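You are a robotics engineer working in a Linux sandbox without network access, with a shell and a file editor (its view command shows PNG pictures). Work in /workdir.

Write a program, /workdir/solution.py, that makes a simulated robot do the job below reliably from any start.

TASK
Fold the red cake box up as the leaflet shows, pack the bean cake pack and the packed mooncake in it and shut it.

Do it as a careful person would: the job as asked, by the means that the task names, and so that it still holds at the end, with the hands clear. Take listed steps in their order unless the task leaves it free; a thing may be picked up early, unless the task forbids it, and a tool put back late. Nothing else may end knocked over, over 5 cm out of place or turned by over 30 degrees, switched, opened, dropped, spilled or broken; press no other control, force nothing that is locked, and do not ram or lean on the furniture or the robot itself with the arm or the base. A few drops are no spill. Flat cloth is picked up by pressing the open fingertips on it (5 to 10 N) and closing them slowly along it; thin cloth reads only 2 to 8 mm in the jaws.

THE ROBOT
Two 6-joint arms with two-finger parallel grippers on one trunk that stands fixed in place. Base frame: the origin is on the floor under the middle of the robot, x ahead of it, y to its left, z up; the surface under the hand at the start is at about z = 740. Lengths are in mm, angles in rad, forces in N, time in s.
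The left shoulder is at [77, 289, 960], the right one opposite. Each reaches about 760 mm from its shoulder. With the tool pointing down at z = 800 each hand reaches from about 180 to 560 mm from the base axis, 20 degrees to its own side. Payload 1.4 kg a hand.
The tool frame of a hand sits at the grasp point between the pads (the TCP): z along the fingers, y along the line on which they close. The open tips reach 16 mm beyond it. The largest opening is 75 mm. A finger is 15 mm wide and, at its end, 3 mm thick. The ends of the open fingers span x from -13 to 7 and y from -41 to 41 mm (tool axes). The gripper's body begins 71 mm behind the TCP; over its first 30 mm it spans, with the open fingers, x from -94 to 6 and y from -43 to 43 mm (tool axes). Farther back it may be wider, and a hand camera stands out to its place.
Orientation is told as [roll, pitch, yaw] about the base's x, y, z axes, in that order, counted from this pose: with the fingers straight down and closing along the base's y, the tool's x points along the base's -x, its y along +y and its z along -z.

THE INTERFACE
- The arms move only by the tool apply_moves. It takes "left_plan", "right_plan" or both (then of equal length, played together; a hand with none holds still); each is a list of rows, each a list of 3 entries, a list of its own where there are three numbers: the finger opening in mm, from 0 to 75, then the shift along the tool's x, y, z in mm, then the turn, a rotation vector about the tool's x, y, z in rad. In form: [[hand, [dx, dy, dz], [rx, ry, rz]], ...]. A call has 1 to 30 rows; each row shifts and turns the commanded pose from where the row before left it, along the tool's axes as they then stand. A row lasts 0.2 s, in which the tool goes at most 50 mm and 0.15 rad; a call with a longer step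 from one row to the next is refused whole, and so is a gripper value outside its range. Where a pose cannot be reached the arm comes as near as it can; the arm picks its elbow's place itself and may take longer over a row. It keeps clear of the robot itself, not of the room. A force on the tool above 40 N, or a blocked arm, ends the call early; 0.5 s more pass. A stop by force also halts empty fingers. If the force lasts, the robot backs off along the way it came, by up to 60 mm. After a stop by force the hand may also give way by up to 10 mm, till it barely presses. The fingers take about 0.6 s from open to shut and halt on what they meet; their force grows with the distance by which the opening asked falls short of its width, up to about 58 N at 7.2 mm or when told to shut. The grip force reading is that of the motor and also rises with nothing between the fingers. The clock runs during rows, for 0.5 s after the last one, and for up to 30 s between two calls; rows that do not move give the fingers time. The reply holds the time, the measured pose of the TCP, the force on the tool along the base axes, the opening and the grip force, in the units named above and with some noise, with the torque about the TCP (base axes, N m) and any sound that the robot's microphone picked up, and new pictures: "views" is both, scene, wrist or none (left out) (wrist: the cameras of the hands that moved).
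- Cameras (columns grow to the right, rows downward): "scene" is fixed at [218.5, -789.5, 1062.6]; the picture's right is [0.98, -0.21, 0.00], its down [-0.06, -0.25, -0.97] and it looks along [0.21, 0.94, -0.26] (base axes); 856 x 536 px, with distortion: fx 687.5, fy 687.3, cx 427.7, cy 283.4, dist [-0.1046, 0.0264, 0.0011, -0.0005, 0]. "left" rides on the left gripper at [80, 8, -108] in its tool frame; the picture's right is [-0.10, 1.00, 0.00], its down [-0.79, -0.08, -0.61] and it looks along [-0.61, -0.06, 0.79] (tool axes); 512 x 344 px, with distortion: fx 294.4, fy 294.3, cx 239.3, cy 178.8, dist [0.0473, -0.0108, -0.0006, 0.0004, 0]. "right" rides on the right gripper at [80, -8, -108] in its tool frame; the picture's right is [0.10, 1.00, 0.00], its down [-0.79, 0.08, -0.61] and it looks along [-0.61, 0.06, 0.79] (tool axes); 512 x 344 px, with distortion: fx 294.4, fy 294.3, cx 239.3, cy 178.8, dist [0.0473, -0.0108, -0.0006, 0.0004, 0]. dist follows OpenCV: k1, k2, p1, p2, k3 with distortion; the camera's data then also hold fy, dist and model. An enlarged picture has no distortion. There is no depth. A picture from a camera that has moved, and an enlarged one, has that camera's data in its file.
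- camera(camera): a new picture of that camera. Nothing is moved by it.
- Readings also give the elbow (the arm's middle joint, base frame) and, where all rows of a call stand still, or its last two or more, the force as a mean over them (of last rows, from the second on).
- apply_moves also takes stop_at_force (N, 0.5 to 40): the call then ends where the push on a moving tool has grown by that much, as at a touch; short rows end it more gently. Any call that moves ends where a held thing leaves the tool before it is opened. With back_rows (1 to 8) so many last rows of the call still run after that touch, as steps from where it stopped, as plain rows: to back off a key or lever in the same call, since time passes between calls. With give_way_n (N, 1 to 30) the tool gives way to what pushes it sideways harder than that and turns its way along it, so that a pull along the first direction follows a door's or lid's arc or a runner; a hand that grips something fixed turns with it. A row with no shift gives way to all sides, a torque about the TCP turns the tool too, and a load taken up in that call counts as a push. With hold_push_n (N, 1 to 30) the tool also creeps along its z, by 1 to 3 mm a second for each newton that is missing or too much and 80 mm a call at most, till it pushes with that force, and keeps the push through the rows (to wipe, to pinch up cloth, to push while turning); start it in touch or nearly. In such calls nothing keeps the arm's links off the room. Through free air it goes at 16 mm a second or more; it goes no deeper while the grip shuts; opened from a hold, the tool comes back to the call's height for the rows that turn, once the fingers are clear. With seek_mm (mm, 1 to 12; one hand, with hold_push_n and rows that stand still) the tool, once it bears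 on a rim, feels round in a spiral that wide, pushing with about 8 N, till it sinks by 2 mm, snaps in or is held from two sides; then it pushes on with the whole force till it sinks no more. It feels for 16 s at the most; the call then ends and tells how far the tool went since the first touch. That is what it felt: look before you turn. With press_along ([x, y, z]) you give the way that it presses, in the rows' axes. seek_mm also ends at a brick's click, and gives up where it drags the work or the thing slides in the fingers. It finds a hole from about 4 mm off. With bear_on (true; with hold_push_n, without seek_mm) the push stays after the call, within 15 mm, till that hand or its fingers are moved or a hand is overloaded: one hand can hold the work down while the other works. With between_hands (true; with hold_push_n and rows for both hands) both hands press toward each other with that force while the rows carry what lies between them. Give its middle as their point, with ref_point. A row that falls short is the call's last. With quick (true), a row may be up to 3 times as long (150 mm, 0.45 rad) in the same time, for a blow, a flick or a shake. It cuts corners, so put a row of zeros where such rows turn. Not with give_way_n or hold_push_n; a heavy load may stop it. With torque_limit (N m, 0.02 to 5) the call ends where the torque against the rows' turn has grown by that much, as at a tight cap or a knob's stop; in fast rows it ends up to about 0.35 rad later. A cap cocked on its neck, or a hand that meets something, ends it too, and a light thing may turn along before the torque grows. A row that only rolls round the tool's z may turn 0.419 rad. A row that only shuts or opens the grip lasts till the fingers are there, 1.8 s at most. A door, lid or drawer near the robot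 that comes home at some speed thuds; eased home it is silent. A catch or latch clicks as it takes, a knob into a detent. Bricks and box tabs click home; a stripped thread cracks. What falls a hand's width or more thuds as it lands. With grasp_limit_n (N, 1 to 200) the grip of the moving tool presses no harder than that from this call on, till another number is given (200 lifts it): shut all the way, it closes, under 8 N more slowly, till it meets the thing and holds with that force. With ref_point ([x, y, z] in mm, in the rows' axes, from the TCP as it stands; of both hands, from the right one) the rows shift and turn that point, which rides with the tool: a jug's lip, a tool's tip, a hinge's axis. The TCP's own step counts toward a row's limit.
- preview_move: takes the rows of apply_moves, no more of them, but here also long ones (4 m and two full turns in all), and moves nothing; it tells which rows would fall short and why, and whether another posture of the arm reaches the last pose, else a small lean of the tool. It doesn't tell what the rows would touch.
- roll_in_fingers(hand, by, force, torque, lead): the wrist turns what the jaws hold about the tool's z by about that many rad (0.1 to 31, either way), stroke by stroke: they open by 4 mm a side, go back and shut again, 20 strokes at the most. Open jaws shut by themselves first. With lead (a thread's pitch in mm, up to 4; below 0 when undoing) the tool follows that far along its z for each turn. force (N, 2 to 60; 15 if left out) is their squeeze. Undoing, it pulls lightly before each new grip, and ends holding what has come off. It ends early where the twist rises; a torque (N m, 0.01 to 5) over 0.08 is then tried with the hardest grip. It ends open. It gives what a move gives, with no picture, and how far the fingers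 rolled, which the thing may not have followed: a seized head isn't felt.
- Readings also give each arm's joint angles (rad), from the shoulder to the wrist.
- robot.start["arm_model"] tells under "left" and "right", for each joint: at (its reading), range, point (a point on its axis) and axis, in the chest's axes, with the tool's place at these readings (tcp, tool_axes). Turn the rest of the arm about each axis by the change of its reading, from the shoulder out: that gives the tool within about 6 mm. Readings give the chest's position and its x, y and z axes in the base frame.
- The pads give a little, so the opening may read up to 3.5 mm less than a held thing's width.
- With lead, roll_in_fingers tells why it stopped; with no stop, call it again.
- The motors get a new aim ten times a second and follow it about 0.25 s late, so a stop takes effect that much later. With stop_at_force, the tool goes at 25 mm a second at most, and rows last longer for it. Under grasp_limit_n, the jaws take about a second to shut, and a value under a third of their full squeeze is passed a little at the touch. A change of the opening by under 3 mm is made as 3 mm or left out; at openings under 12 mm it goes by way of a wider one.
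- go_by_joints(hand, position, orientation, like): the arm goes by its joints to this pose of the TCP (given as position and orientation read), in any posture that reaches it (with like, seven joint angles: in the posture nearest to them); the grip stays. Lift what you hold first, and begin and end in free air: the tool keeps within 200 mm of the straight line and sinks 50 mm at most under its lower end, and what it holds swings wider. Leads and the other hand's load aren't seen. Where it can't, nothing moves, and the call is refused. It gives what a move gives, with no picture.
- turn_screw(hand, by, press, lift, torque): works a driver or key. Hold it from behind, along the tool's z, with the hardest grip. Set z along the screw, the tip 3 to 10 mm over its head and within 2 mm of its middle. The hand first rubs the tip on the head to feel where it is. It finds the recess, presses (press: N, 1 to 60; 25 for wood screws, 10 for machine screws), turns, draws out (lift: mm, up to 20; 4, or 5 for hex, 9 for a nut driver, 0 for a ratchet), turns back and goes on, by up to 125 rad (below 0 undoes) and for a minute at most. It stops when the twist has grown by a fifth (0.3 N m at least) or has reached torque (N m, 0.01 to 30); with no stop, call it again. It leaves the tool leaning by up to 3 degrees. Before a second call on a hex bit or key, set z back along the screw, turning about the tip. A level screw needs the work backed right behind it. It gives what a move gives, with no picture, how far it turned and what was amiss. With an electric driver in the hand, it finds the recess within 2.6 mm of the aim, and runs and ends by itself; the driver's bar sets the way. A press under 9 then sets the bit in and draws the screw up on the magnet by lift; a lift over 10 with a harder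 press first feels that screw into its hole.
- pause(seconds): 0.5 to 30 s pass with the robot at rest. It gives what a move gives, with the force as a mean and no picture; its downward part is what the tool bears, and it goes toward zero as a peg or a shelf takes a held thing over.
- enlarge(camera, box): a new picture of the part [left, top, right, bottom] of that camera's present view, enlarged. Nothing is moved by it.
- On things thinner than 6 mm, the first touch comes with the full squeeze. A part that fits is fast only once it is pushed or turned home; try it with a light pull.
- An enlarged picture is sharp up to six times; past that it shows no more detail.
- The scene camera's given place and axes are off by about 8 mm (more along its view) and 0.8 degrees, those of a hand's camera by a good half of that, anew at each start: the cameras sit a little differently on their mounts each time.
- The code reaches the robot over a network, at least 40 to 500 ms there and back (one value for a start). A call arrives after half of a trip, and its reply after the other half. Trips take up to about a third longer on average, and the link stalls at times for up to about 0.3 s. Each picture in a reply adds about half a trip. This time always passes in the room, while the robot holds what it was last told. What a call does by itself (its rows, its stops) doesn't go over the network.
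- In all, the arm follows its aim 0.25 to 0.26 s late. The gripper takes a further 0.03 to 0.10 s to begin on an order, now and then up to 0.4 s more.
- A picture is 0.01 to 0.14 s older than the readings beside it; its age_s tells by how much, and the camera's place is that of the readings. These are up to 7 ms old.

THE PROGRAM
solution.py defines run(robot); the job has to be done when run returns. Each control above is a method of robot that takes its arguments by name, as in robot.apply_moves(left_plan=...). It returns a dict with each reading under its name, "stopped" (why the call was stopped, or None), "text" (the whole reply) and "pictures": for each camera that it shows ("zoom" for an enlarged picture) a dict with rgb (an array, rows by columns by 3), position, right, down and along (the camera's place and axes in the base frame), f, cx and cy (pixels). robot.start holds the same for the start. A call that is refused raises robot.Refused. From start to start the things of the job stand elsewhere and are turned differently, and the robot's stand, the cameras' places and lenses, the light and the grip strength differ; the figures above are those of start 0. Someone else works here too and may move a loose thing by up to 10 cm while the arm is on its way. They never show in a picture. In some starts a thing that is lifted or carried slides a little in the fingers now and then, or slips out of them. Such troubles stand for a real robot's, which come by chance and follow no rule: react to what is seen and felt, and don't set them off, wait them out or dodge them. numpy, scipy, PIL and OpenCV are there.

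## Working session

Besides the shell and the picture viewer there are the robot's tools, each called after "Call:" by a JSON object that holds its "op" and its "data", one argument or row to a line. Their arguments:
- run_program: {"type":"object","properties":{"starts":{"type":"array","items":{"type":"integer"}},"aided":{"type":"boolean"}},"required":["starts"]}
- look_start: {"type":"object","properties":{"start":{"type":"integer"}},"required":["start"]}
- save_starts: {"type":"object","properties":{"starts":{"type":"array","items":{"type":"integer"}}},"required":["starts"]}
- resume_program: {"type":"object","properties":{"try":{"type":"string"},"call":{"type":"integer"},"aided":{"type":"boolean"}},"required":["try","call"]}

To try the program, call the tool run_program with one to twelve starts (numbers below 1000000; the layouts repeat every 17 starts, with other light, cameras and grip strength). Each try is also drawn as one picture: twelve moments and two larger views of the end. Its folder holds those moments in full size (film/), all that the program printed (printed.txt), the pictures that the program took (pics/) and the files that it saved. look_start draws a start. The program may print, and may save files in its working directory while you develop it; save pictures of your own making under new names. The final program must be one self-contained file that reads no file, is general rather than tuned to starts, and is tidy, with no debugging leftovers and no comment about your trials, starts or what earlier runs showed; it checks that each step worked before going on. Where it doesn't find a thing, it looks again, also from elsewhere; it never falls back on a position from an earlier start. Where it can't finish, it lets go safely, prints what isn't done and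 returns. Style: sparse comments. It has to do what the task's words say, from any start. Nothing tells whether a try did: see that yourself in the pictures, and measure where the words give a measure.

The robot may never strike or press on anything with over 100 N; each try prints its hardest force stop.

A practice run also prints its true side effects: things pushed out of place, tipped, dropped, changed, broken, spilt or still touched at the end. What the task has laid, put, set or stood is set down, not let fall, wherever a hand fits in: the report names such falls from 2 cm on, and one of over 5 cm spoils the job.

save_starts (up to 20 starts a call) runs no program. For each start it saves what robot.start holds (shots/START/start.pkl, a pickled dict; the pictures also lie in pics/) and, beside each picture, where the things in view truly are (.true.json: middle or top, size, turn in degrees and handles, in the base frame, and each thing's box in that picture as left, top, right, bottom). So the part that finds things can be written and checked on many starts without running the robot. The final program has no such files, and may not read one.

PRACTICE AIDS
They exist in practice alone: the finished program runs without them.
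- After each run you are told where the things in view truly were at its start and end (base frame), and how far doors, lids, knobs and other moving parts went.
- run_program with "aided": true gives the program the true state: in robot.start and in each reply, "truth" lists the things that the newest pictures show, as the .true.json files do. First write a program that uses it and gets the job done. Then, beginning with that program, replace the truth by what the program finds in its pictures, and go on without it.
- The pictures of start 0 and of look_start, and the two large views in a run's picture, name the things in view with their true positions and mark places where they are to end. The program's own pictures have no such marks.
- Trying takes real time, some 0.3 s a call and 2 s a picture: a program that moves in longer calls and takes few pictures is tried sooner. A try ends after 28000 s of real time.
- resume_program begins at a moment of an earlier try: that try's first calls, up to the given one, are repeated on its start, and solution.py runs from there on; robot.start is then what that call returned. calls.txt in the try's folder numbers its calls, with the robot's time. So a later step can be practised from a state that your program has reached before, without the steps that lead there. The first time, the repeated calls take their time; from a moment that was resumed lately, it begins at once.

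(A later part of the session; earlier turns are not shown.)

```bash
cd /workdir; cat dev/src/a_geom.py dev/src/c_move.py
```

```text
"""Folds the cake box, packs the bean cake pack and the mooncake in it and shuts it.

Poses are those of the fingertips in the box's frame: u from front wall to lid, v to the left, z up from the table.
Lengths are in mm, forces in N and, outside the kinematics, angles in degrees.
"""
import copy
import re
from collections import namedtuple
from contextlib import suppress
from typing import NamedTuple

import cv2
import numpy as np
from scipy.optimize import lsq_linear
from scipy.spatial.transform import Rotation

LEFT, RIGHT = 1, -1
HAND = {LEFT: 'left', RIGHT: 'right'}
TABLE = 740.0
UP = np.array([0, 0, 1.0])
DEG = np.pi / 180
FINGERS_DOWN = np.diag([-1.0, 1, -1])


class Trouble(Exception):
    pass


def frame(rotation=np.eye(3), origin=(0, 0, 0)):
    M = np.eye(4)
    M[:3, :3], M[:3, 3] = rotation, origin
    return M


def inv(M):
    return frame(M[:3, :3].T, -M[:3, :3].T @ M[:3, 3])


def apply(M, points):
    return np.asarray(points, float) @ M[:3, :3].T + M[:3, 3]


def turn(vector):
    return cv2.Rodrigues(np.asarray(vector, float))[0]


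def turn_of(R):
    return Rotation.from_matrix(R).as_rotvec()


def cos_sin(angle):
    return np.cos(angle * DEG), np.sin(angle * DEG)


def flat(x, y, yaw, z=TABLE):
    return frame(turn(yaw * DEG * UP), [x, y, z])


def xy_yaw(M):
    return np.array([M[0, 3], M[1, 3], np.arctan2(M[1, 0], M[0, 0]) / DEG])


def pose(u, v, z, yaw=0, pitch=0, roll=0):
    return frame(Rotation.from_euler('xyz', [roll, pitch, yaw], degrees=True).as_matrix() @ FINGERS_DOWN, [u, v, z])


def sided(s, u, v, z, yaw=0, pitch=0, roll=0):
    """A pose of the left hand, mirrored for the right one."""
    return pose(u, s * v, z, s * yaw, pitch, s * roll)


def rolled(s, place, roll, pitch):
    """The pads stay parallel to the box's sides while the wrist leans outward."""
    return frame(turn([-s * roll * DEG, 0, 0]), place) @ pose(0, 0, 0, 0, pitch)


def leaning(s, u, v, z, lean=30, yaw=-90):
    return sided(s, u, v, z, yaw, -lean)


def shift(M, u=0, v=0, z=0):
    return frame(origin=[u, v, z]) @ M


def between(A, B, t):
    return frame(A[:3, :3] @ turn(t * turn_of(A[:3, :3].T @ B[:3, :3])), A[:3, 3] + t * (B[:3, 3] - A[:3, 3]))


def lookup(x, xs, rows):
    return [np.interp(x, xs, column) for column in np.array(rows, float).T]


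def hinges(points, axes):
    """Twists (velocity at the origin, spin) of turns about these axes, as columns."""
    axes = np.atleast_2d(axes)
    return np.vstack([np.cross(points, axes).T, axes.T])


def slides(axes):
    return np.vstack([np.transpose(axes), np.zeros((3, len(axes)))])


# ---------------------------------------------------------------- the arms

JOINTS = [0, 1, 3, 4, 5, 6]
TIP = frame(origin=[-1, 0, 16])
STIFFNESS = np.array([80, 80, 80, 10, 10, 10.0])
LAG_UP = np.array([5, 10, 8, 7, 8, 6]) * 1e-3
LAG_DOWN = np.array([5, 16, 6, 10, 7, 7]) * 1e-3


class Arm:
    def __init__(self, start, s):
        model = start['arm_model'][HAND[s]]
        chest = frame(np.array(start['chest axes']).T, start['chest position'])
        self.zero = np.array(model['at'])[JOINTS]
        self.range = np.array(model['range'])[JOINTS]
        self.points = apply(chest, model['point'])[JOINTS]
        axes = np.array(model['axis'])[JOINTS] @ chest[:3, :3].T
        self.axes = axes / np.linalg.norm(axes, axis=1)[:, None]
        self.home = chest @ frame(Rotation.from_matrix(np.array(model['tool_axes']).T).as_matrix(), model['tcp'])

    def chain(self, q):
        """The tool's pose, and each joint's point and axis."""
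        R, p, points, axes = np.eye(3), np.zeros(3), [], []
        for point, axis, angle in zip(self.points, self.axes, q - self.zero):
            points.append(R @ point + p)
            axes.append(R @ axis)
            R = R @ turn(axis * angle)
            p = points[-1] - R @ point
        return frame(R, p) @ self.home, np.array(points), np.array(axes)

    def tool(self, q):
        return self.chain(q)[0]

    def jacobian(self, q, at=TIP):
        M, points, axes = self.chain(q)
        M = M @ at
        return M, hinges(points - M[:3, 3], axes)

    def give(self, q, force):
        """How far the joints' aims must lead for the fingertips to push with this force."""
        return self.jacobian(q)[1][:3].T @ force / 1000 / STIFFNESS

    def solve(self, goal, q, force):
        """Joints that bring the fingertips to the goal; the orientation yields at the joints' limits."""
        give = self.give(q, force)
        low = self.range[:, 0] + 0.05 - np.minimum(give, 0) + [0, 0, 0.45, 0, 0, 0]
        high = self.range[:, 1] - 0.05 - np.maximum(give, 0)
        q = np.clip(q, low, high)
        for _ in range(40):
            M, J = self.jacobian(q)
            J[3:] *= 30
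            error = np.r_[goal[:3, 3] - M[:3, 3], 30 * turn_of(goal[:3, :3] @ M[:3, :3].T)]
            step = np.linalg.solve(J.T @ J + np.eye(6), J.T @ error)
            if (q + step < low).any() or (q + step > high).any():
                step = lsq_linear(np.vstack([J, np.eye(6)]), np.r_[error, np.zeros(6)], (low - q, high - q), method='bvls').x
            size = np.abs(step).max()
            q = q + step * 0.3 / max(size, 0.3)
            if size < 2e-5:
                break
        return q, np.linalg.norm(error[:3]), np.linalg.norm(error[3:]) / 30 / DEG


# ---------------------------------------------------------------- the box

def rectangle(u0, u1, v0, v1):
    return [(u0, v0), (u1, v0), (u1, v1), (u0, v1)]


class Panel:
    """A convex piece of the blank, creased along a line through `at`, across the direction `out`."""

    def __init__(self, parent, at, out, corners):
        self.parent, self.at, self.axis = parent, np.array([*at, 0.0]), np.array([out[1], -out[0], 0.0])
        p = np.array(corners, float)
        e = np.roll(p, -1, 0) - p
        self.corners = p if np.sum(p[:, 0] * e[:, 1] - p[:, 1] * e[:, 0]) > 0 else p[::-1]
        self.edges = np.roll(self.corners, -1, 0) - self.corners
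        self.normals = self.edges[:, ::-1] * [1, -1] / np.linalg.norm(self.edges, axis=1)[:, None]

    def beyond(self, points):
        return (points @ self.normals.T - (self.normals * self.corners).sum(1)).max(1)


def cut_blank():
    ear = np.array([(64.5, 85), (127, 85), (124.5, 115), (111, 140), (67.5, 140), (64.5, 137)])
    wing = np.array([(131, 77), (242.5, 77), (218.2, 133.4), (180, 133.4), (165, 124), (150, 112), (138, 98), (132, 86)])
    tuck = [(249.5, 72), (290, 72), (299.5, 68.7), (306.7, 61.7), (309.5, 52)]
    inner = np.array([(-58.5, 163.1), (58.5, 163.1), (55.5, 227.5), (-55.5, 227.5)])
    panels = {
        'base': Panel(None, (0, 0), (1, 0), rectangle(-61.5, 61.5, -88.2, 88.2)),
        'front': Panel('base', (-61.5, 0), (-1, 0), rectangle(-129.3, -61.5, -85, 85)),
        'back': Panel('base', (61.5, 0), (1, 0), rectangle(61.5, 129.6, -85, 85)),
        'lid': Panel('back', (129.6, 0), (1, 0), rectangle(129.6, 249.5, -77, 77)),
        'tuck': Panel('lid', (249.5, 0), (1, 0), tuck + [(u, -v) for u, v in tuck[::-1]]),
    }
    for s, side in HAND.items():
        for name, parent, v, corners in (
                (' front ear', 'front', 85, ear * [-1, 1]), (' back ear', 'back', 85, ear), (' wing', 'lid', 77, wing),
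                (' outer', 'base', 88.2, rectangle(-62.7, 62.7, 88.2, 156.3)),
                (' top', side + ' outer', 156.3, rectangle(-59, 59, 156.3, 163.1)), (' inner', side + ' top', 163.1, inner)):
            panels[side + name] = Panel(parent, (0, s * v), (0, s), np.array(corners) * [1, s])
    return panels


PANELS = cut_blank()
CREASES = list(PANELS)[1:]


def fold(angles, base=np.eye(4)):
    """For each panel, the map from the flat blank's middle plane to its place."""
    F = {'base': base @ frame(origin=1.5 * UP)}
    for name in CREASES:
        panel = PANELS[name]
        R = turn(panel.axis * angles.get(name, 0) * DEG)
        F[name] = F[panel.parent] @ frame(R, panel.at - R @ panel.at)
    return F


def spot(angles, name, u, v, w=0):
    """Where a point of the blank, w off its middle plane, stands with the creases at these angles."""
    return apply(fold(angles)[name], [u, v, w])


# ---------------------------------------------------------------- moving

class Stopped(Trouble):
    pass


class Way(NamedTuple):
    """A waypoint: the fingertips' pose, the force they push with, the jaws' opening. None keeps what was."""
    pose: np.ndarray = None
    force: np.ndarray = 0
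    opening: float = None


def steps_between(A, B, mm, rad):
    return max(np.linalg.norm(B[:3, 3] - A[:3, 3]) / mm, np.linalg.norm(turn_of(A[:3, :3].T @ B[:3, :3])) / rad)


def fractions(count):
    count = max(1, int(np.ceil(count)))
    return np.arange(1, count + 1) / count


def rows_through(aims, openings):
    moves = [inv(A) @ B for A, B in zip(aims, aims[1:])]
    return [[opening, M[:3, 3].tolist(), turn_of(M[:3, :3]).tolist()] for opening, M in zip(openings, moves)]


class Rig:
    """Moves the hands in the box's frame, making up for the arms' errors, friction and softness."""

    def __init__(self, robot):
        self.robot, self.reply, self.belief = robot, robot.start, Belief(robot.start)
        self.opening = {s: 75 for s in HAND}
        self.heard, self.holder, self.locked = '', None, set()
        self.cakes, self.table_shots, self.places = {}, [], None
        self.aim, self.state, self.adrift = {}, {}, set()
        self.settle(HAND)

    def settle(self, hands):
        """After a stop, the commanded pose is known only roughly, from the readings."""
        for s in hands:
            self.aim[s], self.state[s] = read_pose(self.reply, s), (joints(self.reply, s), np.zeros(6), np.zeros(3))
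            self.adrift.add(s)

    def anchor(self, s):
        """Commands the present aim as an absolute pose."""
        M, hand = self.aim[s], HAND[s]
        angles = Rotation.from_matrix(M[:3, :3] @ FINGERS_DOWN).as_euler('xyz')
        with suppress(self.robot.Refused):
            self.reply = self.robot.go_by_joints(hand=hand, position=M[:3, 3].tolist(), orientation=angles.tolist(),
                                                 like=list(self.reply[hand + '_joint angles']))
            self.adrift.remove(s)

    @property
    def box(self):
        return flat(*self.belief.place)

    def gap(self, s):
        return self.reply[HAND[s] + '_opening']

    def tip(self, s):
        load = joint_load(self.reply, s, self.belief.arms[s])
        return inv(self.box) @ self.belief.tool(s, joints(self.reply, s), load)[0] @ TIP

    def true_tip(self, s, q, lead, force):
        load = (lead + self.belief.arms[s].give(q, force)) * STIFFNESS
        return self.belief.tool(s, q, load)[0] @ TIP

    def planned(self, s):
        return inv(self.box) @ self.true_tip(s, *self.state[s])

    def advance(self, s, state, goal, force):
        """The joints, their lead over friction and the force in the next row."""
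        arm, (q, lead, _) = self.belief.arms[s], state
        error = arm.tool(q) @ TIP @ inv(self.true_tip(s, q, lead, force))
        new, miss, lean = arm.solve(error @ goal, q, force)
        if miss > 8 or lean > 30:
            raise Stopped(f'a place is out of the {HAND[s]} hand\'s reach')
        return new, np.clip(lead + 3 * (new - q), -LAG_DOWN, LAG_UP), force

    def reaches(self, s, *poses):
        state, aims = self.state[s], [self.aim[s]]
        for M in poses:
            try:
                for _ in range(2):
                    state = self.advance(s, state, self.box @ M, np.zeros(3))
            except Stopped:
                return False
            if steps_between(self.true_tip(s, *state), self.box @ M, 4, 0.06) > 1:
                return False
            aims.append(self.belief.arms[s].tool(state[0]))
        return 'short: row' not in self.robot.preview_move(**{HAND[s] + '_plan': rows_through(aims, [75] * len(poses))})['text']

    def complete(self, s, ways):
        path = [Way(self.planned(s), self.box[:3, :3].T @ self.state[s][2], self.opening[s])]
        for way in ways if isinstance(ways, list) else [ways]:
            pose, force, opening = way if isinstance(way, Way) else Way(way)
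            path.append(Way(path[-1].pose if pose is None else pose, force * np.ones(3),
                            path[-1].opening if opening is None else opening))
        return path

    def go(self, ways, step=25, smooth=False, **options):
        """Takes the hands through their waypoints together; with smooth, the opening changes along the way."""
        paths = {s: self.complete(s, way) for s, way in ways.items()}
        box, state, rows = self.box, dict(self.state), []
        for i in range(1, max(map(len, paths.values()))):
            legs = {s: [path[min(k, len(path) - 1)] for k in (i - 1, i)] for s, path in paths.items()}
            for t in fractions(max(max(steps_between(a.pose, b.pose, step, 0.09), np.linalg.norm(b.force - a.force) / 2)
                                   for a, b in legs.values())):
                rows.append({})
                for s, (a, b) in legs.items():
                    force = box[:3, :3] @ (a.force + t * (b.force - a.force))
                    q, lead, _ = state[s] = self.advance(s, state[s], box @ between(a.pose, b.pose, t), force)
                    arm, opening = self.belief.arms[s], a.opening + t * (b.opening - a.opening) if smooth else b.opening
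                    rows[-1][s] = arm.tool(q + lead + arm.give(q, force)), float(opening)
        self.state = state
        self.send(rows, **options)
        for s in self.adrift & set(ways):
            if self.planned(s)[2, 3] > 105 and self.opening[s] > 70:
                self.anchor(s)

    def work(self, s, ways, press=12, counter=0.5, **options):
        """One hand works while the other holds the box down and pushes back."""
        braced = [Way(force=-press * UP - counter * way.force * [1, 1, 0]) for way in self.complete(s, ways)[1:]]
        self.go({s: ways, -s: braced}, **options)

    def send(self, rows, carrying=False, **options):
        while rows:
            fine, last = [], self.aim
            for row in rows:
                count = max(steps_between(last[s], row[s][0], 40, 0.14) for s in row)
                fine += [{s: (between(last[s], aim, t), opening) for s, (aim, opening) in row.items()} for t in fractions(count)]
                last = {s: row[s][0] for s in row}
            batch, rows, plans = fine[:30], fine[30:], {}
            for s in last:
                plans[HAND[s] + '_plan'] = rows_through([self.aim[s]] + [row[s][0] for row in batch], [row[s][1] for row in batch])
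            self.reply = self.robot.apply_moves(**plans, **options)
            self.heard += str(self.reply.get('heard') or '')
            short = [f'{key}: {value}' for key, value in self.reply.items() if 'out of reach' in key]
            why = self.reply['stopped'] or (short and short[0])
            number = why and re.search(r'row (\d+)', why)
            done = min(int(number[1]), len(batch)) if number else len(batch)
            for s, (aim, opening) in batch[done - 1].items():
                self.aim[s], self.opening[s] = aim, opening
            if why and 'held thing left' in why and not carrying:
                rows = [{**{s: (self.aim[s], float(self.opening[s])) for s in HAND}, **row} for row in fine[done - 1:]]
                self.aim, self.adrift = {s: read_pose(self.reply, s) for s in HAND}, set(HAND)
                rows[:0] = [{s: (between(self.aim[s], aim, t), o) for s, (aim, o) in rows[0].items()} for t in (0.3, 0.6)]
            elif why:
                self.settle(last if short else HAND)
                raise Stopped(why)

    def grip(self, s, opening, rows=2, **options):
        self.send([{s: (self.aim[s], float(opening))}] * rows, **options)

    def shoot(self, hands=HAND):
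        replies = {s: {**self.reply, **self.robot.camera(camera=HAND[s])} for s in hands}
        return [Shot(reply, s, self.belief.arms[s]) for s, reply in replies.items()]

    def glance(self, *hands, otherwise=None):
        return self.belief.see(self.shoot(hands or HAND), None, otherwise)


def viewing(s, yaw, pitch, roll, target, distance):
    """The pose in which the hand's camera looks at the target from this distance."""
    M = sided(s, 0, 0, 0, yaw, pitch, roll)
    sight = np.array([81, 8 * s, -124]) + distance * np.array([-0.61, -0.06 * s, 0.79])
    return shift(M, *(np.multiply(target, [1, s, 1]) - M[:3, :3] @ sight))


OUTLOOKS = [(-60, -15, 0, (20, 0, 70), 400), (-90, -5, 0, (20, 30, 50), 400), (-25, -10, -25, (40, 20, 50), 380),
            (-90, -25, 0, (0, -20, 40), 380)]


def resting(s, k=0):
    return Way(viewing(s, *OUTLOOKS[k]), opening=75)


def look(rig, *creases, otherwise=None):
    """Finds the box again with the free hands' cameras, and from elsewhere till these creases are made out."""
    belief, free, seen = rig.belief, [s for s in HAND if s != rig.holder], False
    for k in range(len(OUTLOOKS)):
        with suppress(Stopped):
            rig.go({s: [resting(s, k), Way()] for s in free})
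        shots = rig.shoot()
        seen = belief.see(shots) or seen if seen else belief.see(shots, (130, 35), otherwise)
        if seen and all(belief.sd(name) < 4.2 for name in creases):
            break
    if k:
        rig.go({s: resting(s) for s in free})
    if not seen:
        raise Trouble('the box cannot be made out')


def back_off(rig):
    """Lets go and draws the hands back along their fingers, then aside."""
    rig.holder = None
    for s in HAND:
        M, opening = rig.planned(s), min(rig.gap(s) + 16, 75)
        back = M @ frame(origin=[0, 0, -np.clip(130 - M[2, 3], 20, 100)])
        aside = shift(back, v=s * max(190 - s * back[1, 3], 0), z=max(110 - back[2, 3], 0))
        with suppress(Stopped):
            rig.grip(s, opening)
            rig.grip(s, opening, 1, grasp_limit_n=200)
        for way in (back, aside):
            with suppress(Stopped):
                rig.go({s: way}, step=15)


def ensure(rig, what, done, action, tries=4):
    """Repeats the action till the pictures show that it has worked."""
    for attempt in range(tries):
        if done():
            return
        try:
            action(attempt)
        except Stopped as stop:
            print(f'{what}: {stop}')
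            back_off(rig)
            rig.belief.loosen(15, 2)
            look(rig)
    if not done():
        raise Trouble(what)
```

```bash
cd /workdir; cat dev/src/d_fold.py
```

```text
# ---------------------------------------------------------------- getting ready

def survey(rig):
    """Finds the flat blank, and learns from it how the cameras sit."""
    belief, shots = rig.belief, []
    belief.moved([330, 0, 0], 0)
    for view in ((0, 15, 0, (60, 150, 0), 420), (-40, 10, 0, (20, 130, 0), 420), (20, 10, 10, (60, 300, 0), 420)):
        rig.go({s: [viewing(s, *view), Way()] for s in HAND})
        shots += rig.shoot()
    for s in HAND:
        belief.see_fingertips([shot for shot in shots if shot.s == s])
    if not belief.find_blank(shots):
        raise Trouble('the flat box is not to be found')
    return shots


def calibrate(rig):
    """Looks at the blank from postures like those of the work, to learn each arm's errors."""
    for s in HAND:
        for view in ((-90, -20, 0, (0, -10, 0), 300), (-90, 0, 30, (60, 40, 0), 300), (-90, 10, -15, (0, 40, 0), 300),
                     (-45, 0, 0, (60, 20, 0), 240), (0, 15, 0, (50, 60, 0), 380), (30, 5, 0, (90, 80, 0), 260),
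                     (30, 0, -40, (80, 20, 0), 330), (35, -12, -45, (170, 0, 45), 330), (0, -10, -15, (140, 80, 0), 260)):
            with suppress(Stopped):
                rig.go({s: [shift(viewing(s, *view), max(330 - rig.belief.place[0], 0)), Way()]})
            rig.glance(s)
        rig.go({s: resting(s)})


def offset_to(rig, place):
    return xy_yaw(inv(rig.box) @ flat(*place))


def stands_at(rig, place, mm=15, degrees=5):
    return (np.abs(offset_to(rig, place)) < [mm, mm, degrees]).all()


def clear_of_trunk(rig):
    return np.clip(270 - rig.belief.place[0], 0, 40)


def shove(rig, place, press=8):
    """Both hands press on the flat side flaps and draw the blank along; it follows only in part."""
    offset = offset_to(rig, place)
    offset /= max(1, np.linalg.norm(offset[:2]) / 80, abs(offset[2]) / 14)
    grips = {s: leaning(s, clear_of_trunk(rig), 125, 3, 25, -80 - s * rig.belief.place[2]) for s in HAND}
    G, ways = flat(*offset * [1.3, 1.3, 1.7], 0), {}
    for s, M in grips.items():
        way = (G @ M - M)[:3, 3]
        force = 0.55 * press * way / max(np.linalg.norm(way), 10) - press * UP
        ways[s] = [M, Way(force=-press * UP), Way(force=force), Way(shift(M, *way), force), Way(force=-press * UP), Way(),
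                   shift(M, *way + 70 * UP)]
    rig.go({s: [Way(shift(M, z=70), opening=0), shift(M, z=20)] for s, M in grips.items()})
    rig.go(ways, step=12)
    rig.belief.moved(xy_yaw(rig.box @ flat(*offset, 0)), 5 + 0.2 * np.linalg.norm(offset[:2]) + abs(offset[2]))
    rig.belief.doubt(3, 'back')
    look(rig)


def drag_blank(rig, place, mm=12, degrees=5):
    ensure(rig, 'moving the blank', lambda: stands_at(rig, place, mm, degrees), lambda _: shove(rig, place), 8)


# ---------------------------------------------------------------- front and back wall

def press_on(rig, s, M, force=12, others={}):
    rig.go({s: [shift(M, z=5), Way(force=-5 * UP)], **others}, step=12)
    rig.go({s: Way(shift(M, z=rig.tip(s)[2, 3]), -force * UP)})


def lift_edge(rig, s, u, edge, length, top, lift, pitch, press):
    """Sets a pad against a flat flap's cut edge and swings the flap up by friction."""
    out = np.array([0, s, 0.0])

    def at(v, z):
        return rolled(s, [u, s * v, z], 8, pitch) @ frame(origin=-37.5 * out)

    def pad():
        return apply(rig.tip(s), 37.5 * out)[1:] * [s, 1]

    def arc(angle, clear=0):
        c, sn = cos_sin(angle)
        force = min(angle / 19, 1) * lift * (c * UP - sn * out) - 6 * (c * out + sn * UP)
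        return Way(at(v - length + (length + clear) * c, z + (length + clear) * sn), force * (clear == 0))

    rig.go({s: [Way(at(edge + 10, 50), opening=75), at(edge + 9, 14), Way()]})
    rig.glance(s)
    rig.go({s: [at(edge + 8, 3), Way(at(edge + 8, 0), -3 * UP)]}, step=6)
    z = pad()[1]
    rig.work(s, [Way(at(edge - 3, z), -3 * UP - 3 * out), Way(force=-3 * UP - 7 * out)], press, step=4)
    v, z = pad()
    if v < edge - 18:
        raise Stopped('the finger has slid over the edge')
    rig.work(s, [arc(a) for a in np.linspace(0, top, int(top / 6) + 2)], press, step=8)
    rig.work(s, [arc(top, 5), arc(top, 18), at(v + 12, z + length + 20)], press, step=10)


def bend_wing(rig, attempt):
    """A bend in the lid's left wing lets a finger get under the lid."""
    hold = leaning(RIGHT, 175, 45, 0, 30, -55)
    rig.go({LEFT: pose(198, 110, 70, 0, -8), RIGHT: Way(shift(hold, z=50), opening=0)})
    press_on(rig, RIGHT, hold)
    lift_edge(rig, LEFT, 198, 133, 56, 55 + 4 * attempt, 2, -8, 12)
    rig.go({RIGHT: [shift(hold, z=8), shift(hold, z=50)]})
    rig.belief.expect({'left wing': (18, 10)})
    rig.belief.loosen(5, 0.3)
    look(rig, 'left wing')


def bend_back(rig, attempt):
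    hold, top = leaning(RIGHT, clear_of_trunk(rig), 35, 0, 32), 60 + 3 * attempt

    def wedge(v, z, force=0):
        return Way(pose(198, v, z, 18, 0, -58), np.array([0, -force, 0]), 0)

    def arc(angle, force=0, v=55):
        c, s = cos_sin(angle)
        yaw, roll = np.interp(angle, [30, 70], [18, 0]), np.interp(angle, [40, 80], [-58, -45])
        return Way(pose(61.5 + 135 * c, v, 135 * s, yaw, 0, roll), force * np.array([-s, 0, c]))

    rig.go({RIGHT: [Way(), Way(shift(hold, z=50), opening=0)], LEFT: [pose(130, 200, 130, 10, -5, -30), wedge(160, 40), wedge(150, 15)]})
    rig.glance(LEFT)
    press_on(rig, RIGHT, hold, others={LEFT: [wedge(140, 6), wedge(135, 5)]})
    rig.work(LEFT, [wedge(100, 5, 1), wedge(80, 8, 2), wedge(55, 14, 3)], counter=1.3, step=8)
    rig.go({LEFT: [arc(a, 1.2) for a in np.linspace(10, top, 6)]}, step=12)
    rig.go({LEFT: [arc(a) for a in np.linspace(top - 15, 15, 3)] + [arc(15, v=160), pose(130, 200, 130, 10, -5, -30)]})
    rig.go({RIGHT: [shift(hold, z=8), shift(hold, z=60)]})
    rig.belief.expect({'back': (28, 12), 'left wing': (25, 8), 'lid': (0, 2)})
    rig.belief.loosen(8, 0.5)
    look(rig, 'back')


def bend_front(rig, attempt):
    """With the front wall held on the table, lifting the rest by the lid breaks in its crease."""
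    hold, back, top = leaning(RIGHT, -98, 35, 0, 32), rig.belief['back'], 60 + 4 * attempt

    def arc(tilt, angle, force=0, v=58):
        (c, s), (c2, s2) = cos_sin(tilt), cos_sin(tilt + angle)
        yaw, roll = np.interp(tilt + angle, [45, 90], [28, 0]), np.interp(tilt + angle, [50, 90], [-60, -45])
        return Way(pose(-61.5 + 123 * c + 90 * c2, v, max(123 * s + 90 * s2, 6), yaw, 0, roll), force * np.array([-s2, 0, c2]), 0)

    rig.go({RIGHT: [Way(), Way(shift(hold, z=50), opening=0)], LEFT: [pose(110, 200, 120, 10, 0, -35), arc(0, back - 16, v=170)]})
    press_on(rig, RIGHT, hold, others={LEFT: [arc(0, back - 16, v=100), arc(0, back - 16)]})
    rig.go({LEFT: [arc(0, back - 4)] + [arc(t, back + min(t, 22) - 4, 1) for t in np.linspace(10, top, 6)]}, step=15)
    rig.go({LEFT: [arc(t, back - 4) for t in np.linspace(top - 10, 20, 4)]}, step=20)
    rig.go({RIGHT: [shift(hold, z=z) for z in (5, 15, 30, 70)],
            LEFT: [arc(12, back - 4), arc(5, back - 6), arc(0, back - 16), arc(0, back - 16, v=170)]}, step=15)
    rig.go({LEFT: pose(90, 200, 130, 10, 0, -35)})
    rig.belief.expect({'front': (24, 10), 'back': (back - 4, 7)})
    rig.belief.loosen(10, 1)
    look(rig, 'front', 'back')


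def overfold(rig, arc, angle, top, press):
    """Pushes ever harder till the wall has gone to `top`: it springs back by nearly half."""
    for force in (6, 9, 12, 14, 16, 18):
        if angle() > top - 2:
            break
        rig.work(LEFT, [arc(min(angle() + 6, top + 2), force)], press, 0, step=4)


def raise_front(rig, attempt):
    hold, start = leaning(RIGHT, 18, 55, 0, 33), min(rig.belief['front'], 80)

    def arc(angle, force=0):
        c, s = cos_sin(angle)
        low, r = lookup(angle, [70, 100], [(20, 68), (0, 52)])
        M = pose(-61.5 - r * c - 5 * s, 45, max(r * s - low, 6) + 1.5 - 4 * min(c, 0), -90, -25)
        return Way(M, force * (angle > start + 5) * np.array([s, 0, c]), 0)

    def angle():
        u, _, z = rig.tip(LEFT)[:3, 3]
        return 180 - np.degrees(np.arctan2(z - 1.5, u + 61.5) - 4.5 / np.hypot(z, u + 61.5))

    first = arc(start).pose
    rig.go({LEFT: Way(shift(first, -12, 0, 70), opening=0), RIGHT: Way(shift(hold, z=70), opening=0)})
    press_on(rig, RIGHT, hold, 13)
    rig.go({LEFT: [shift(first, -12), shift(first, -10)]}, step=12)
    rig.work(LEFT, [arc(a, 2.5) for a in np.arange(start, 91, 10)], 13, step=8)
    rig.work(LEFT, [arc(a, 3.5) for a in range(100, 141, 10)], step=8)
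    overfold(rig, arc, angle, 157 + 4 * attempt, 10)
    rig.work(LEFT, [arc(a) for a in range(140, 79, -15)] + [pose(-95, 45, 100, -90, -25)], step=12)
    rig.go({RIGHT: [shift(hold, z=6), shift(hold, z=100)]})
    rig.belief.expect({'front': (85, 12), 'left front ear': (-25, 14), 'right front ear': (-25, 14)})
    rig.belief.doubt(5, 'back')
    rig.belief.loosen(10, 0.5)
    look(rig, 'front')


def raise_back(rig, attempt):
    hold, start = pose(-15, -125, 0, 0, 0, 38), min(rig.belief['back'], 78)

    def arc(angle, force=0, r=162, inward=0, v=60):
        c, s = cos_sin(angle)
        t = np.interp(r, [50, 162], [1, 0])
        yaw, roll = np.interp(angle, [20, 75], [35, 0]) - 25 * t, np.interp(angle, [50, 90], [-58, -45]) + 12 * t
        M = pose(61.5 + r * c + 4 * t * s, v - 10 * t, max(r * s, 6) + t * (1.5 - 4 * c), yaw, 0, roll)
        return Way(M, force * np.array([-s, 0, c]) - inward * np.array([c, 0, s]), 0)

    def angle():
        u, _, z = rig.tip(LEFT)[:3, 3]
        return np.degrees(np.arctan2(z - 1.5, u - 61.5) + 4 / np.hypot(z, u - 61.5))

    rig.go({RIGHT: [Way(shift(hold, z=110), opening=0), shift(hold, z=30)], LEFT: [pose(100, 200, 130, 20, 0, -40), arc(start - 12, v=170)]})
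    press_on(rig, RIGHT, hold, 9)
    rig.go({LEFT: [arc(start - 12, v=100), arc(start - 12)]})
    rig.work(LEFT, [arc(a, 1.1) for a in np.linspace(start, 130, 11)], 9, step=15)
    rig.work(LEFT, [arc(132 if r > 90 else 135, 200 / r, r, 120 / r) for r in (140, 120, 100, 80, 65, 50)], 9, step=9)
    overfold(rig, lambda a, force: arc(a, force, 50), angle, 157 + 4 * attempt, 9)
    rig.go({LEFT: [arc(a, r=r) for a, r in np.linspace((angle(), 50), (80, 150), 8)] + [arc(70, v=170)]}, step=20)
    rig.go({RIGHT: [shift(hold, z=6), shift(hold, z=110)], LEFT: [Way(), pose(40, 200, 160, 0, -5, -30)]})
    rig.belief.expect({'back': (85, 12), 'left back ear': (-25, 14), 'right back ear': (-25, 14), 'lid': (0, 5), 'left wing': (25, 8)})
    rig.belief.loosen(10, 0.5)
    look(rig, 'back')


# ---------------------------------------------------------------- ears and side walls

def let_go(rig):
    s = rig.holder
    if s:
        M = rig.planned(s)
        rig.go({s: shift(M, v=-3 * s)})
        rig.grip(s, 30)
        rig.go({s: [shift(M, 0, 5 * s, 42), shift(M, 0, 28 * s, 75), shift(M, 0, 85 * s, 110), resting(s)]})
        rig.holder = None
        rig.belief.loosen(8, 0.3)
        look(rig)


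def hold_box(rig, s):
    """Pinches the front wall and bears down on it."""
    M = leaning(s, -61.5, 40, 38, 35)
    for _ in range(3):
        if rig.holder == s:
            return
        let_go(rig)
        rig.go({s: [Way(shift(M, 0, 30 * s, 85), opening=50), shift(M, 0, 8 * s, 40), M, Way()]}, step=15)
        rig.grip(s, 0)
        rig.go({s: Way(shift(M, z=-1), -8 * UP)})
        rig.holder = s
        rig.belief.expect({'front': (90, 4)})
        rig.belief.loosen(5, 0.5)
        look(rig) if 0.5 < rig.gap(s) < 7 else let_go(rig)
    if rig.holder != s:
        raise Trouble('holding the box')


def carry_box(rig, s, place):
    def attempt(_):
        hold_box(rig, s)
        G, M = flat(*offset_to(rig, place), 0), shift(rig.planned(s), z=1)
        rig.go({s: [M] + [between(np.eye(4), G, t) @ M for t in fractions(3)] + [Way(force=-8 * UP)],
                -s: [Way()] + [between(np.eye(4), G, t) @ rig.planned(-s) for t in fractions(3)]}, step=15)
        rig.belief.moved(place, 8)
        look(rig)

    ensure(rig, 'moving the box', lambda: stands_at(rig, place, 12, 7), attempt)


def fold_ear(rig, s, wall):
    name, end = f'{HAND[s]} {wall} ear', 1 if wall == 'back' else -1
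    upright, start = rig.belief[wall] - 3, min(rig.belief[name], 60)
    turns = ([(30, 0, -58), (45, 15, -45), (45, 15, -45), (60, 15, -45)] if wall == 'back' else
             [(-115, -30, 30), (-115, -30, 30), (-105, -45, 5), (-105, -45, 0)])

    def arc(angle, clear=5, force=0, r=45, up=0):
        F = fold({wall: upright, name: angle})[name]
        u, v, z = apply(F, [end * 79.5, s * (85 + r), -clear])
        return Way(sided(s, u, s * v, z + up, *lookup(angle, [20, 50, 120, 150], turns)), force * F[:3, 2], 0)

    via = sided(s, 20, 200, 130, 20, 0, -45) if wall == 'back' else sided(s, -50, 200, 110, -80, -15)
    outside = 90 if wall == 'back' else 68
    rig.go({s: [via, arc(start, 10, r=outside + 10, up=70), arc(start, 16, r=outside), arc(start, 16)]})
    rig.go({s: [arc(a, force=1.2) for a in np.linspace(start, 90, 9)] + [arc(a, force=1.5) for a in range(105, 160, 15)]
            + [arc(160, force=2.5)]}, step=10)
    rig.go({s: [arc(a) for a in range(130, 69, -15)] + [arc(70, 25), arc(70, 50, up=60), via]}, step=15)
    rig.belief.expect({name: (70, 35), wall: (rig.belief[wall], 4)})
    rig.belief.loosen(4, 0.5)
    look(rig, name)


def nudge_back(rig, s):
    """The back wall's crease has some slack: a light push on the wing stands it upright."""
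    def at(angle, v=112):
        c, sn = cos_sin(angle)
        return sided(s, 67.5 + 135 * c, v, 135 * sn, 20, 0, -50)

    via = sided(s, 40, 200, 130, 20, 0, -45)
    rig.go({s: [Way(via, opening=0), at(62, 175), at(62)]})
    rig.go({s: [at(80), Way(at(97), np.array([-0.5, 0, 0]))]}, step=8)
    rig.go({s: [at(72), at(72, 175), via]}, step=12)
    rig.belief.expect({'back': (88, 5), 'lid': (0, 4)})
    look(rig, 'back')


def flatten_wing(rig):
    def at(wing, lid, clear=5):
        return pose(*spot({'back': 88, 'lid': lid, 'left wing': wing}, 'left wing', 198, 122, clear), 20, 0, -50)

    wing, lid, via = rig.belief['left wing'], rig.belief['lid'], pose(0, 190, 150, 20, 0, -45)
    rig.go({LEFT: [Way(via, opening=0), shift(at(wing, lid), -20, 50), at(wing, lid, 15)]})
    rig.go({LEFT: [Way(at(wing, lid), np.array([0.5, 0, 0])), Way(at(0, -14), np.array([2, 0, 0])),
                   Way(at(-25, -20), np.array([2, -0.5, 0]))]}, step=8)
    rig.go({LEFT: [at(0, -8), at(10, -4, 20), shift(at(10, -4, 20), 0, 50), via]}, step=15)
    rig.belief.expect({'left wing': (5, 10), 'lid': (-6, 6)})
    look(rig, 'left wing')


def bend_side(rig, s, attempt):
    rig.go({s: sided(s, -35, 200, 100, 0, -6)})
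    lift_edge(rig, s, -35, 227.5, 68, 65, 2.8, -6, 8)
    rig.belief.expect({HAND[s] + ' inner': (18, 10), HAND[s] + ' top': (0, 3), HAND[s] + ' outer': (0, 2)})
    rig.belief.loosen(4, 0.5)
    look(rig, HAND[s] + ' inner')


def roll_side(rig, s):
    """Raises the side, rolls its inner wall over the ears, squeezes it home and presses the tabs into their slots."""
    names, u, pitch = [f'{HAND[s]} {part}' for part in ('outer', 'top', 'inner')], -22, -18

    def at(angles, r, roll, opening=0, push=0, pull=0):
        F = fold(dict(zip(names, angles)))[names[2]]
        M = rolled(s, apply(F, [u, s * (163.1 + r), -2 if opening else -3]), roll, pitch)
        return Way(M @ frame(origin=[0, s * (opening / 2 + min(opening, 1.5)), 0]), push * F[:3, 2] + pull * s * F[:3, 1], opening)

    rig.heard = ''
    rig.go({s: [Way(sided(s, u, 260, 60, 0, 0, -30), opening=0), sided(s, u, 245, 15, 0, 0, -50)]})
    for step, ways in (
            (10, [sided(s, u, 205, 7, 0, 0, -50), at((0, 12, 30), 28, 52, 0, 1), at((15, 15, 38), 25, 50, 0, 2),
                  at((30, 16, 36), 22, 47, 10, 2), at((45, 14, 33), 19, 42, 35, 2), at((60, 13, 33), 19, 38, 52, 2)]),
            (6, [at((75, 14, 33), 19, 35, 52, 2), at((90, 17, 38), 19, 32, 52, 3, 1), at((90, 42, 48), 19, 28, 52, 8, 1.5)]),
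            (4, [at((90, 70, 50), 19, 22, 52, 8, 5)]),
            (4, [at((90, 100, 50), 20, 14, 48, 7, 7)]),
            (5, [at((90, 95, 55), 36, 4, 46, 3, 4), at((90, 88, 60), 50, -8, 46, 3, 1)]),
            (3, [at((90, 80, 75), 50, -8, 34, 3, -2), at((90, 75, 90), 50, -8, 26, 2, -3), at((90, 72, 105), 50, -7, 15, 1, -3)])):
        rig.work(s, ways, 8, 0.8, step=step, smooth=True)
    M = sided(s, u, 85, 24, 0, pitch)
    rig.go({s: [Way(M, opening=0)] + [Way()] * 3})
    v = rig.tip(s)[1, 3]
    rig.grip(s, 0, grasp_limit_n=9)
    rig.go({s: [Way(M, -10 * UP), Way(shift(M, z=-14), -18 * UP)]}, step=4)
    rig.go({s: shift(M, z=-10)})
    rig.grip(s, 24, grasp_limit_n=200)
    M = pose(u + 12, v - 3 * s, 74, 0, pitch)
    rig.go({s: [shift(M, -8, 2 * s, -20), shift(M, z=16)] + [Way(opening=0)] * 3})
    rig.go({s: [M, Way(M, -4 * UP)]}, step=5)
    if rig.tip(s)[2, 3] > 62:
        rig.go({s: Way(M, -23 * UP)})
    rig.go({s: [M, shift(M, 0, 10 * s, 40)]})
    if 'click' in rig.heard:
        rig.locked.add(s)
        rig.belief.fix({**dict(zip(names, (90, 92, 87))), HAND[s] + ' front ear': 90, HAND[s] + ' back ear': 90})
        rig.belief.expect({'front': (90, 1.5), 'back': (90, 1.5)})
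        if -s in rig.locked:
            rig.belief.fix({'front': 90, 'back': 89.5})
    else:
        rig.belief.expect({name: (50, 18) for name in names})
    rig.belief.expect({'lid': (rig.belief['lid'], 4)})
    rig.belief.loosen(6, 0.5)
    look(rig)


def build_side(rig, s, place):
    belief, side = rig.belief, HAND[s]

    def held(action, *args):
        carry_box(rig, -s, place)
        hold_box(rig, -s)
        action(rig, *args)

    if s == LEFT:
        ensure(rig, 'flattening the wing', lambda: belief['left wing'] < 14, lambda _: held(flatten_wing))
    for wall in ('back', 'front'):
        ear = f'{side} {wall} ear'
        ensure(rig, f'folding the {ear}', lambda: belief[ear] > 74, lambda _: held(fold_ear, s, wall))
    ensure(rig, f'bending the {side} side', lambda: sum(belief[f'{side} {part}'] for part in ('outer', 'top', 'inner')) > 13,
           lambda n: held(bend_side, s, n))
    ensure(rig, 'standing the back wall up', lambda: belief['back'] > 84 or rig.locked, lambda _: held(nudge_back, s))
    held(roll_side, s)


def fold_box(rig):
    belief, (near, far, middle, last) = rig.belief, rig.places
    for what, crease, least, step, place in (
            ('bending the wing', 'left wing', 12, bend_wing, near), ('bending the back wall', 'back', 18, bend_back, near),
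            ('bending the front wall', 'front', 16, bend_front, far), ('raising the front wall', 'front', 83, raise_front, far),
            ('raising the back wall', 'back', 83, raise_back, far)):
        def attempt(number):
            drag_blank(rig, place, 14, 7)
            step(rig, number)

        ensure(rig, what, lambda: belief[crease] > least, attempt, 5)
    for s in (RIGHT, LEFT):
        ensure(rig, f'locking the {HAND[s]} side', lambda: s in rig.locked, lambda _: build_side(rig, s, middle))
    carry_box(rig, RIGHT, last)
    let_go(rig)
```

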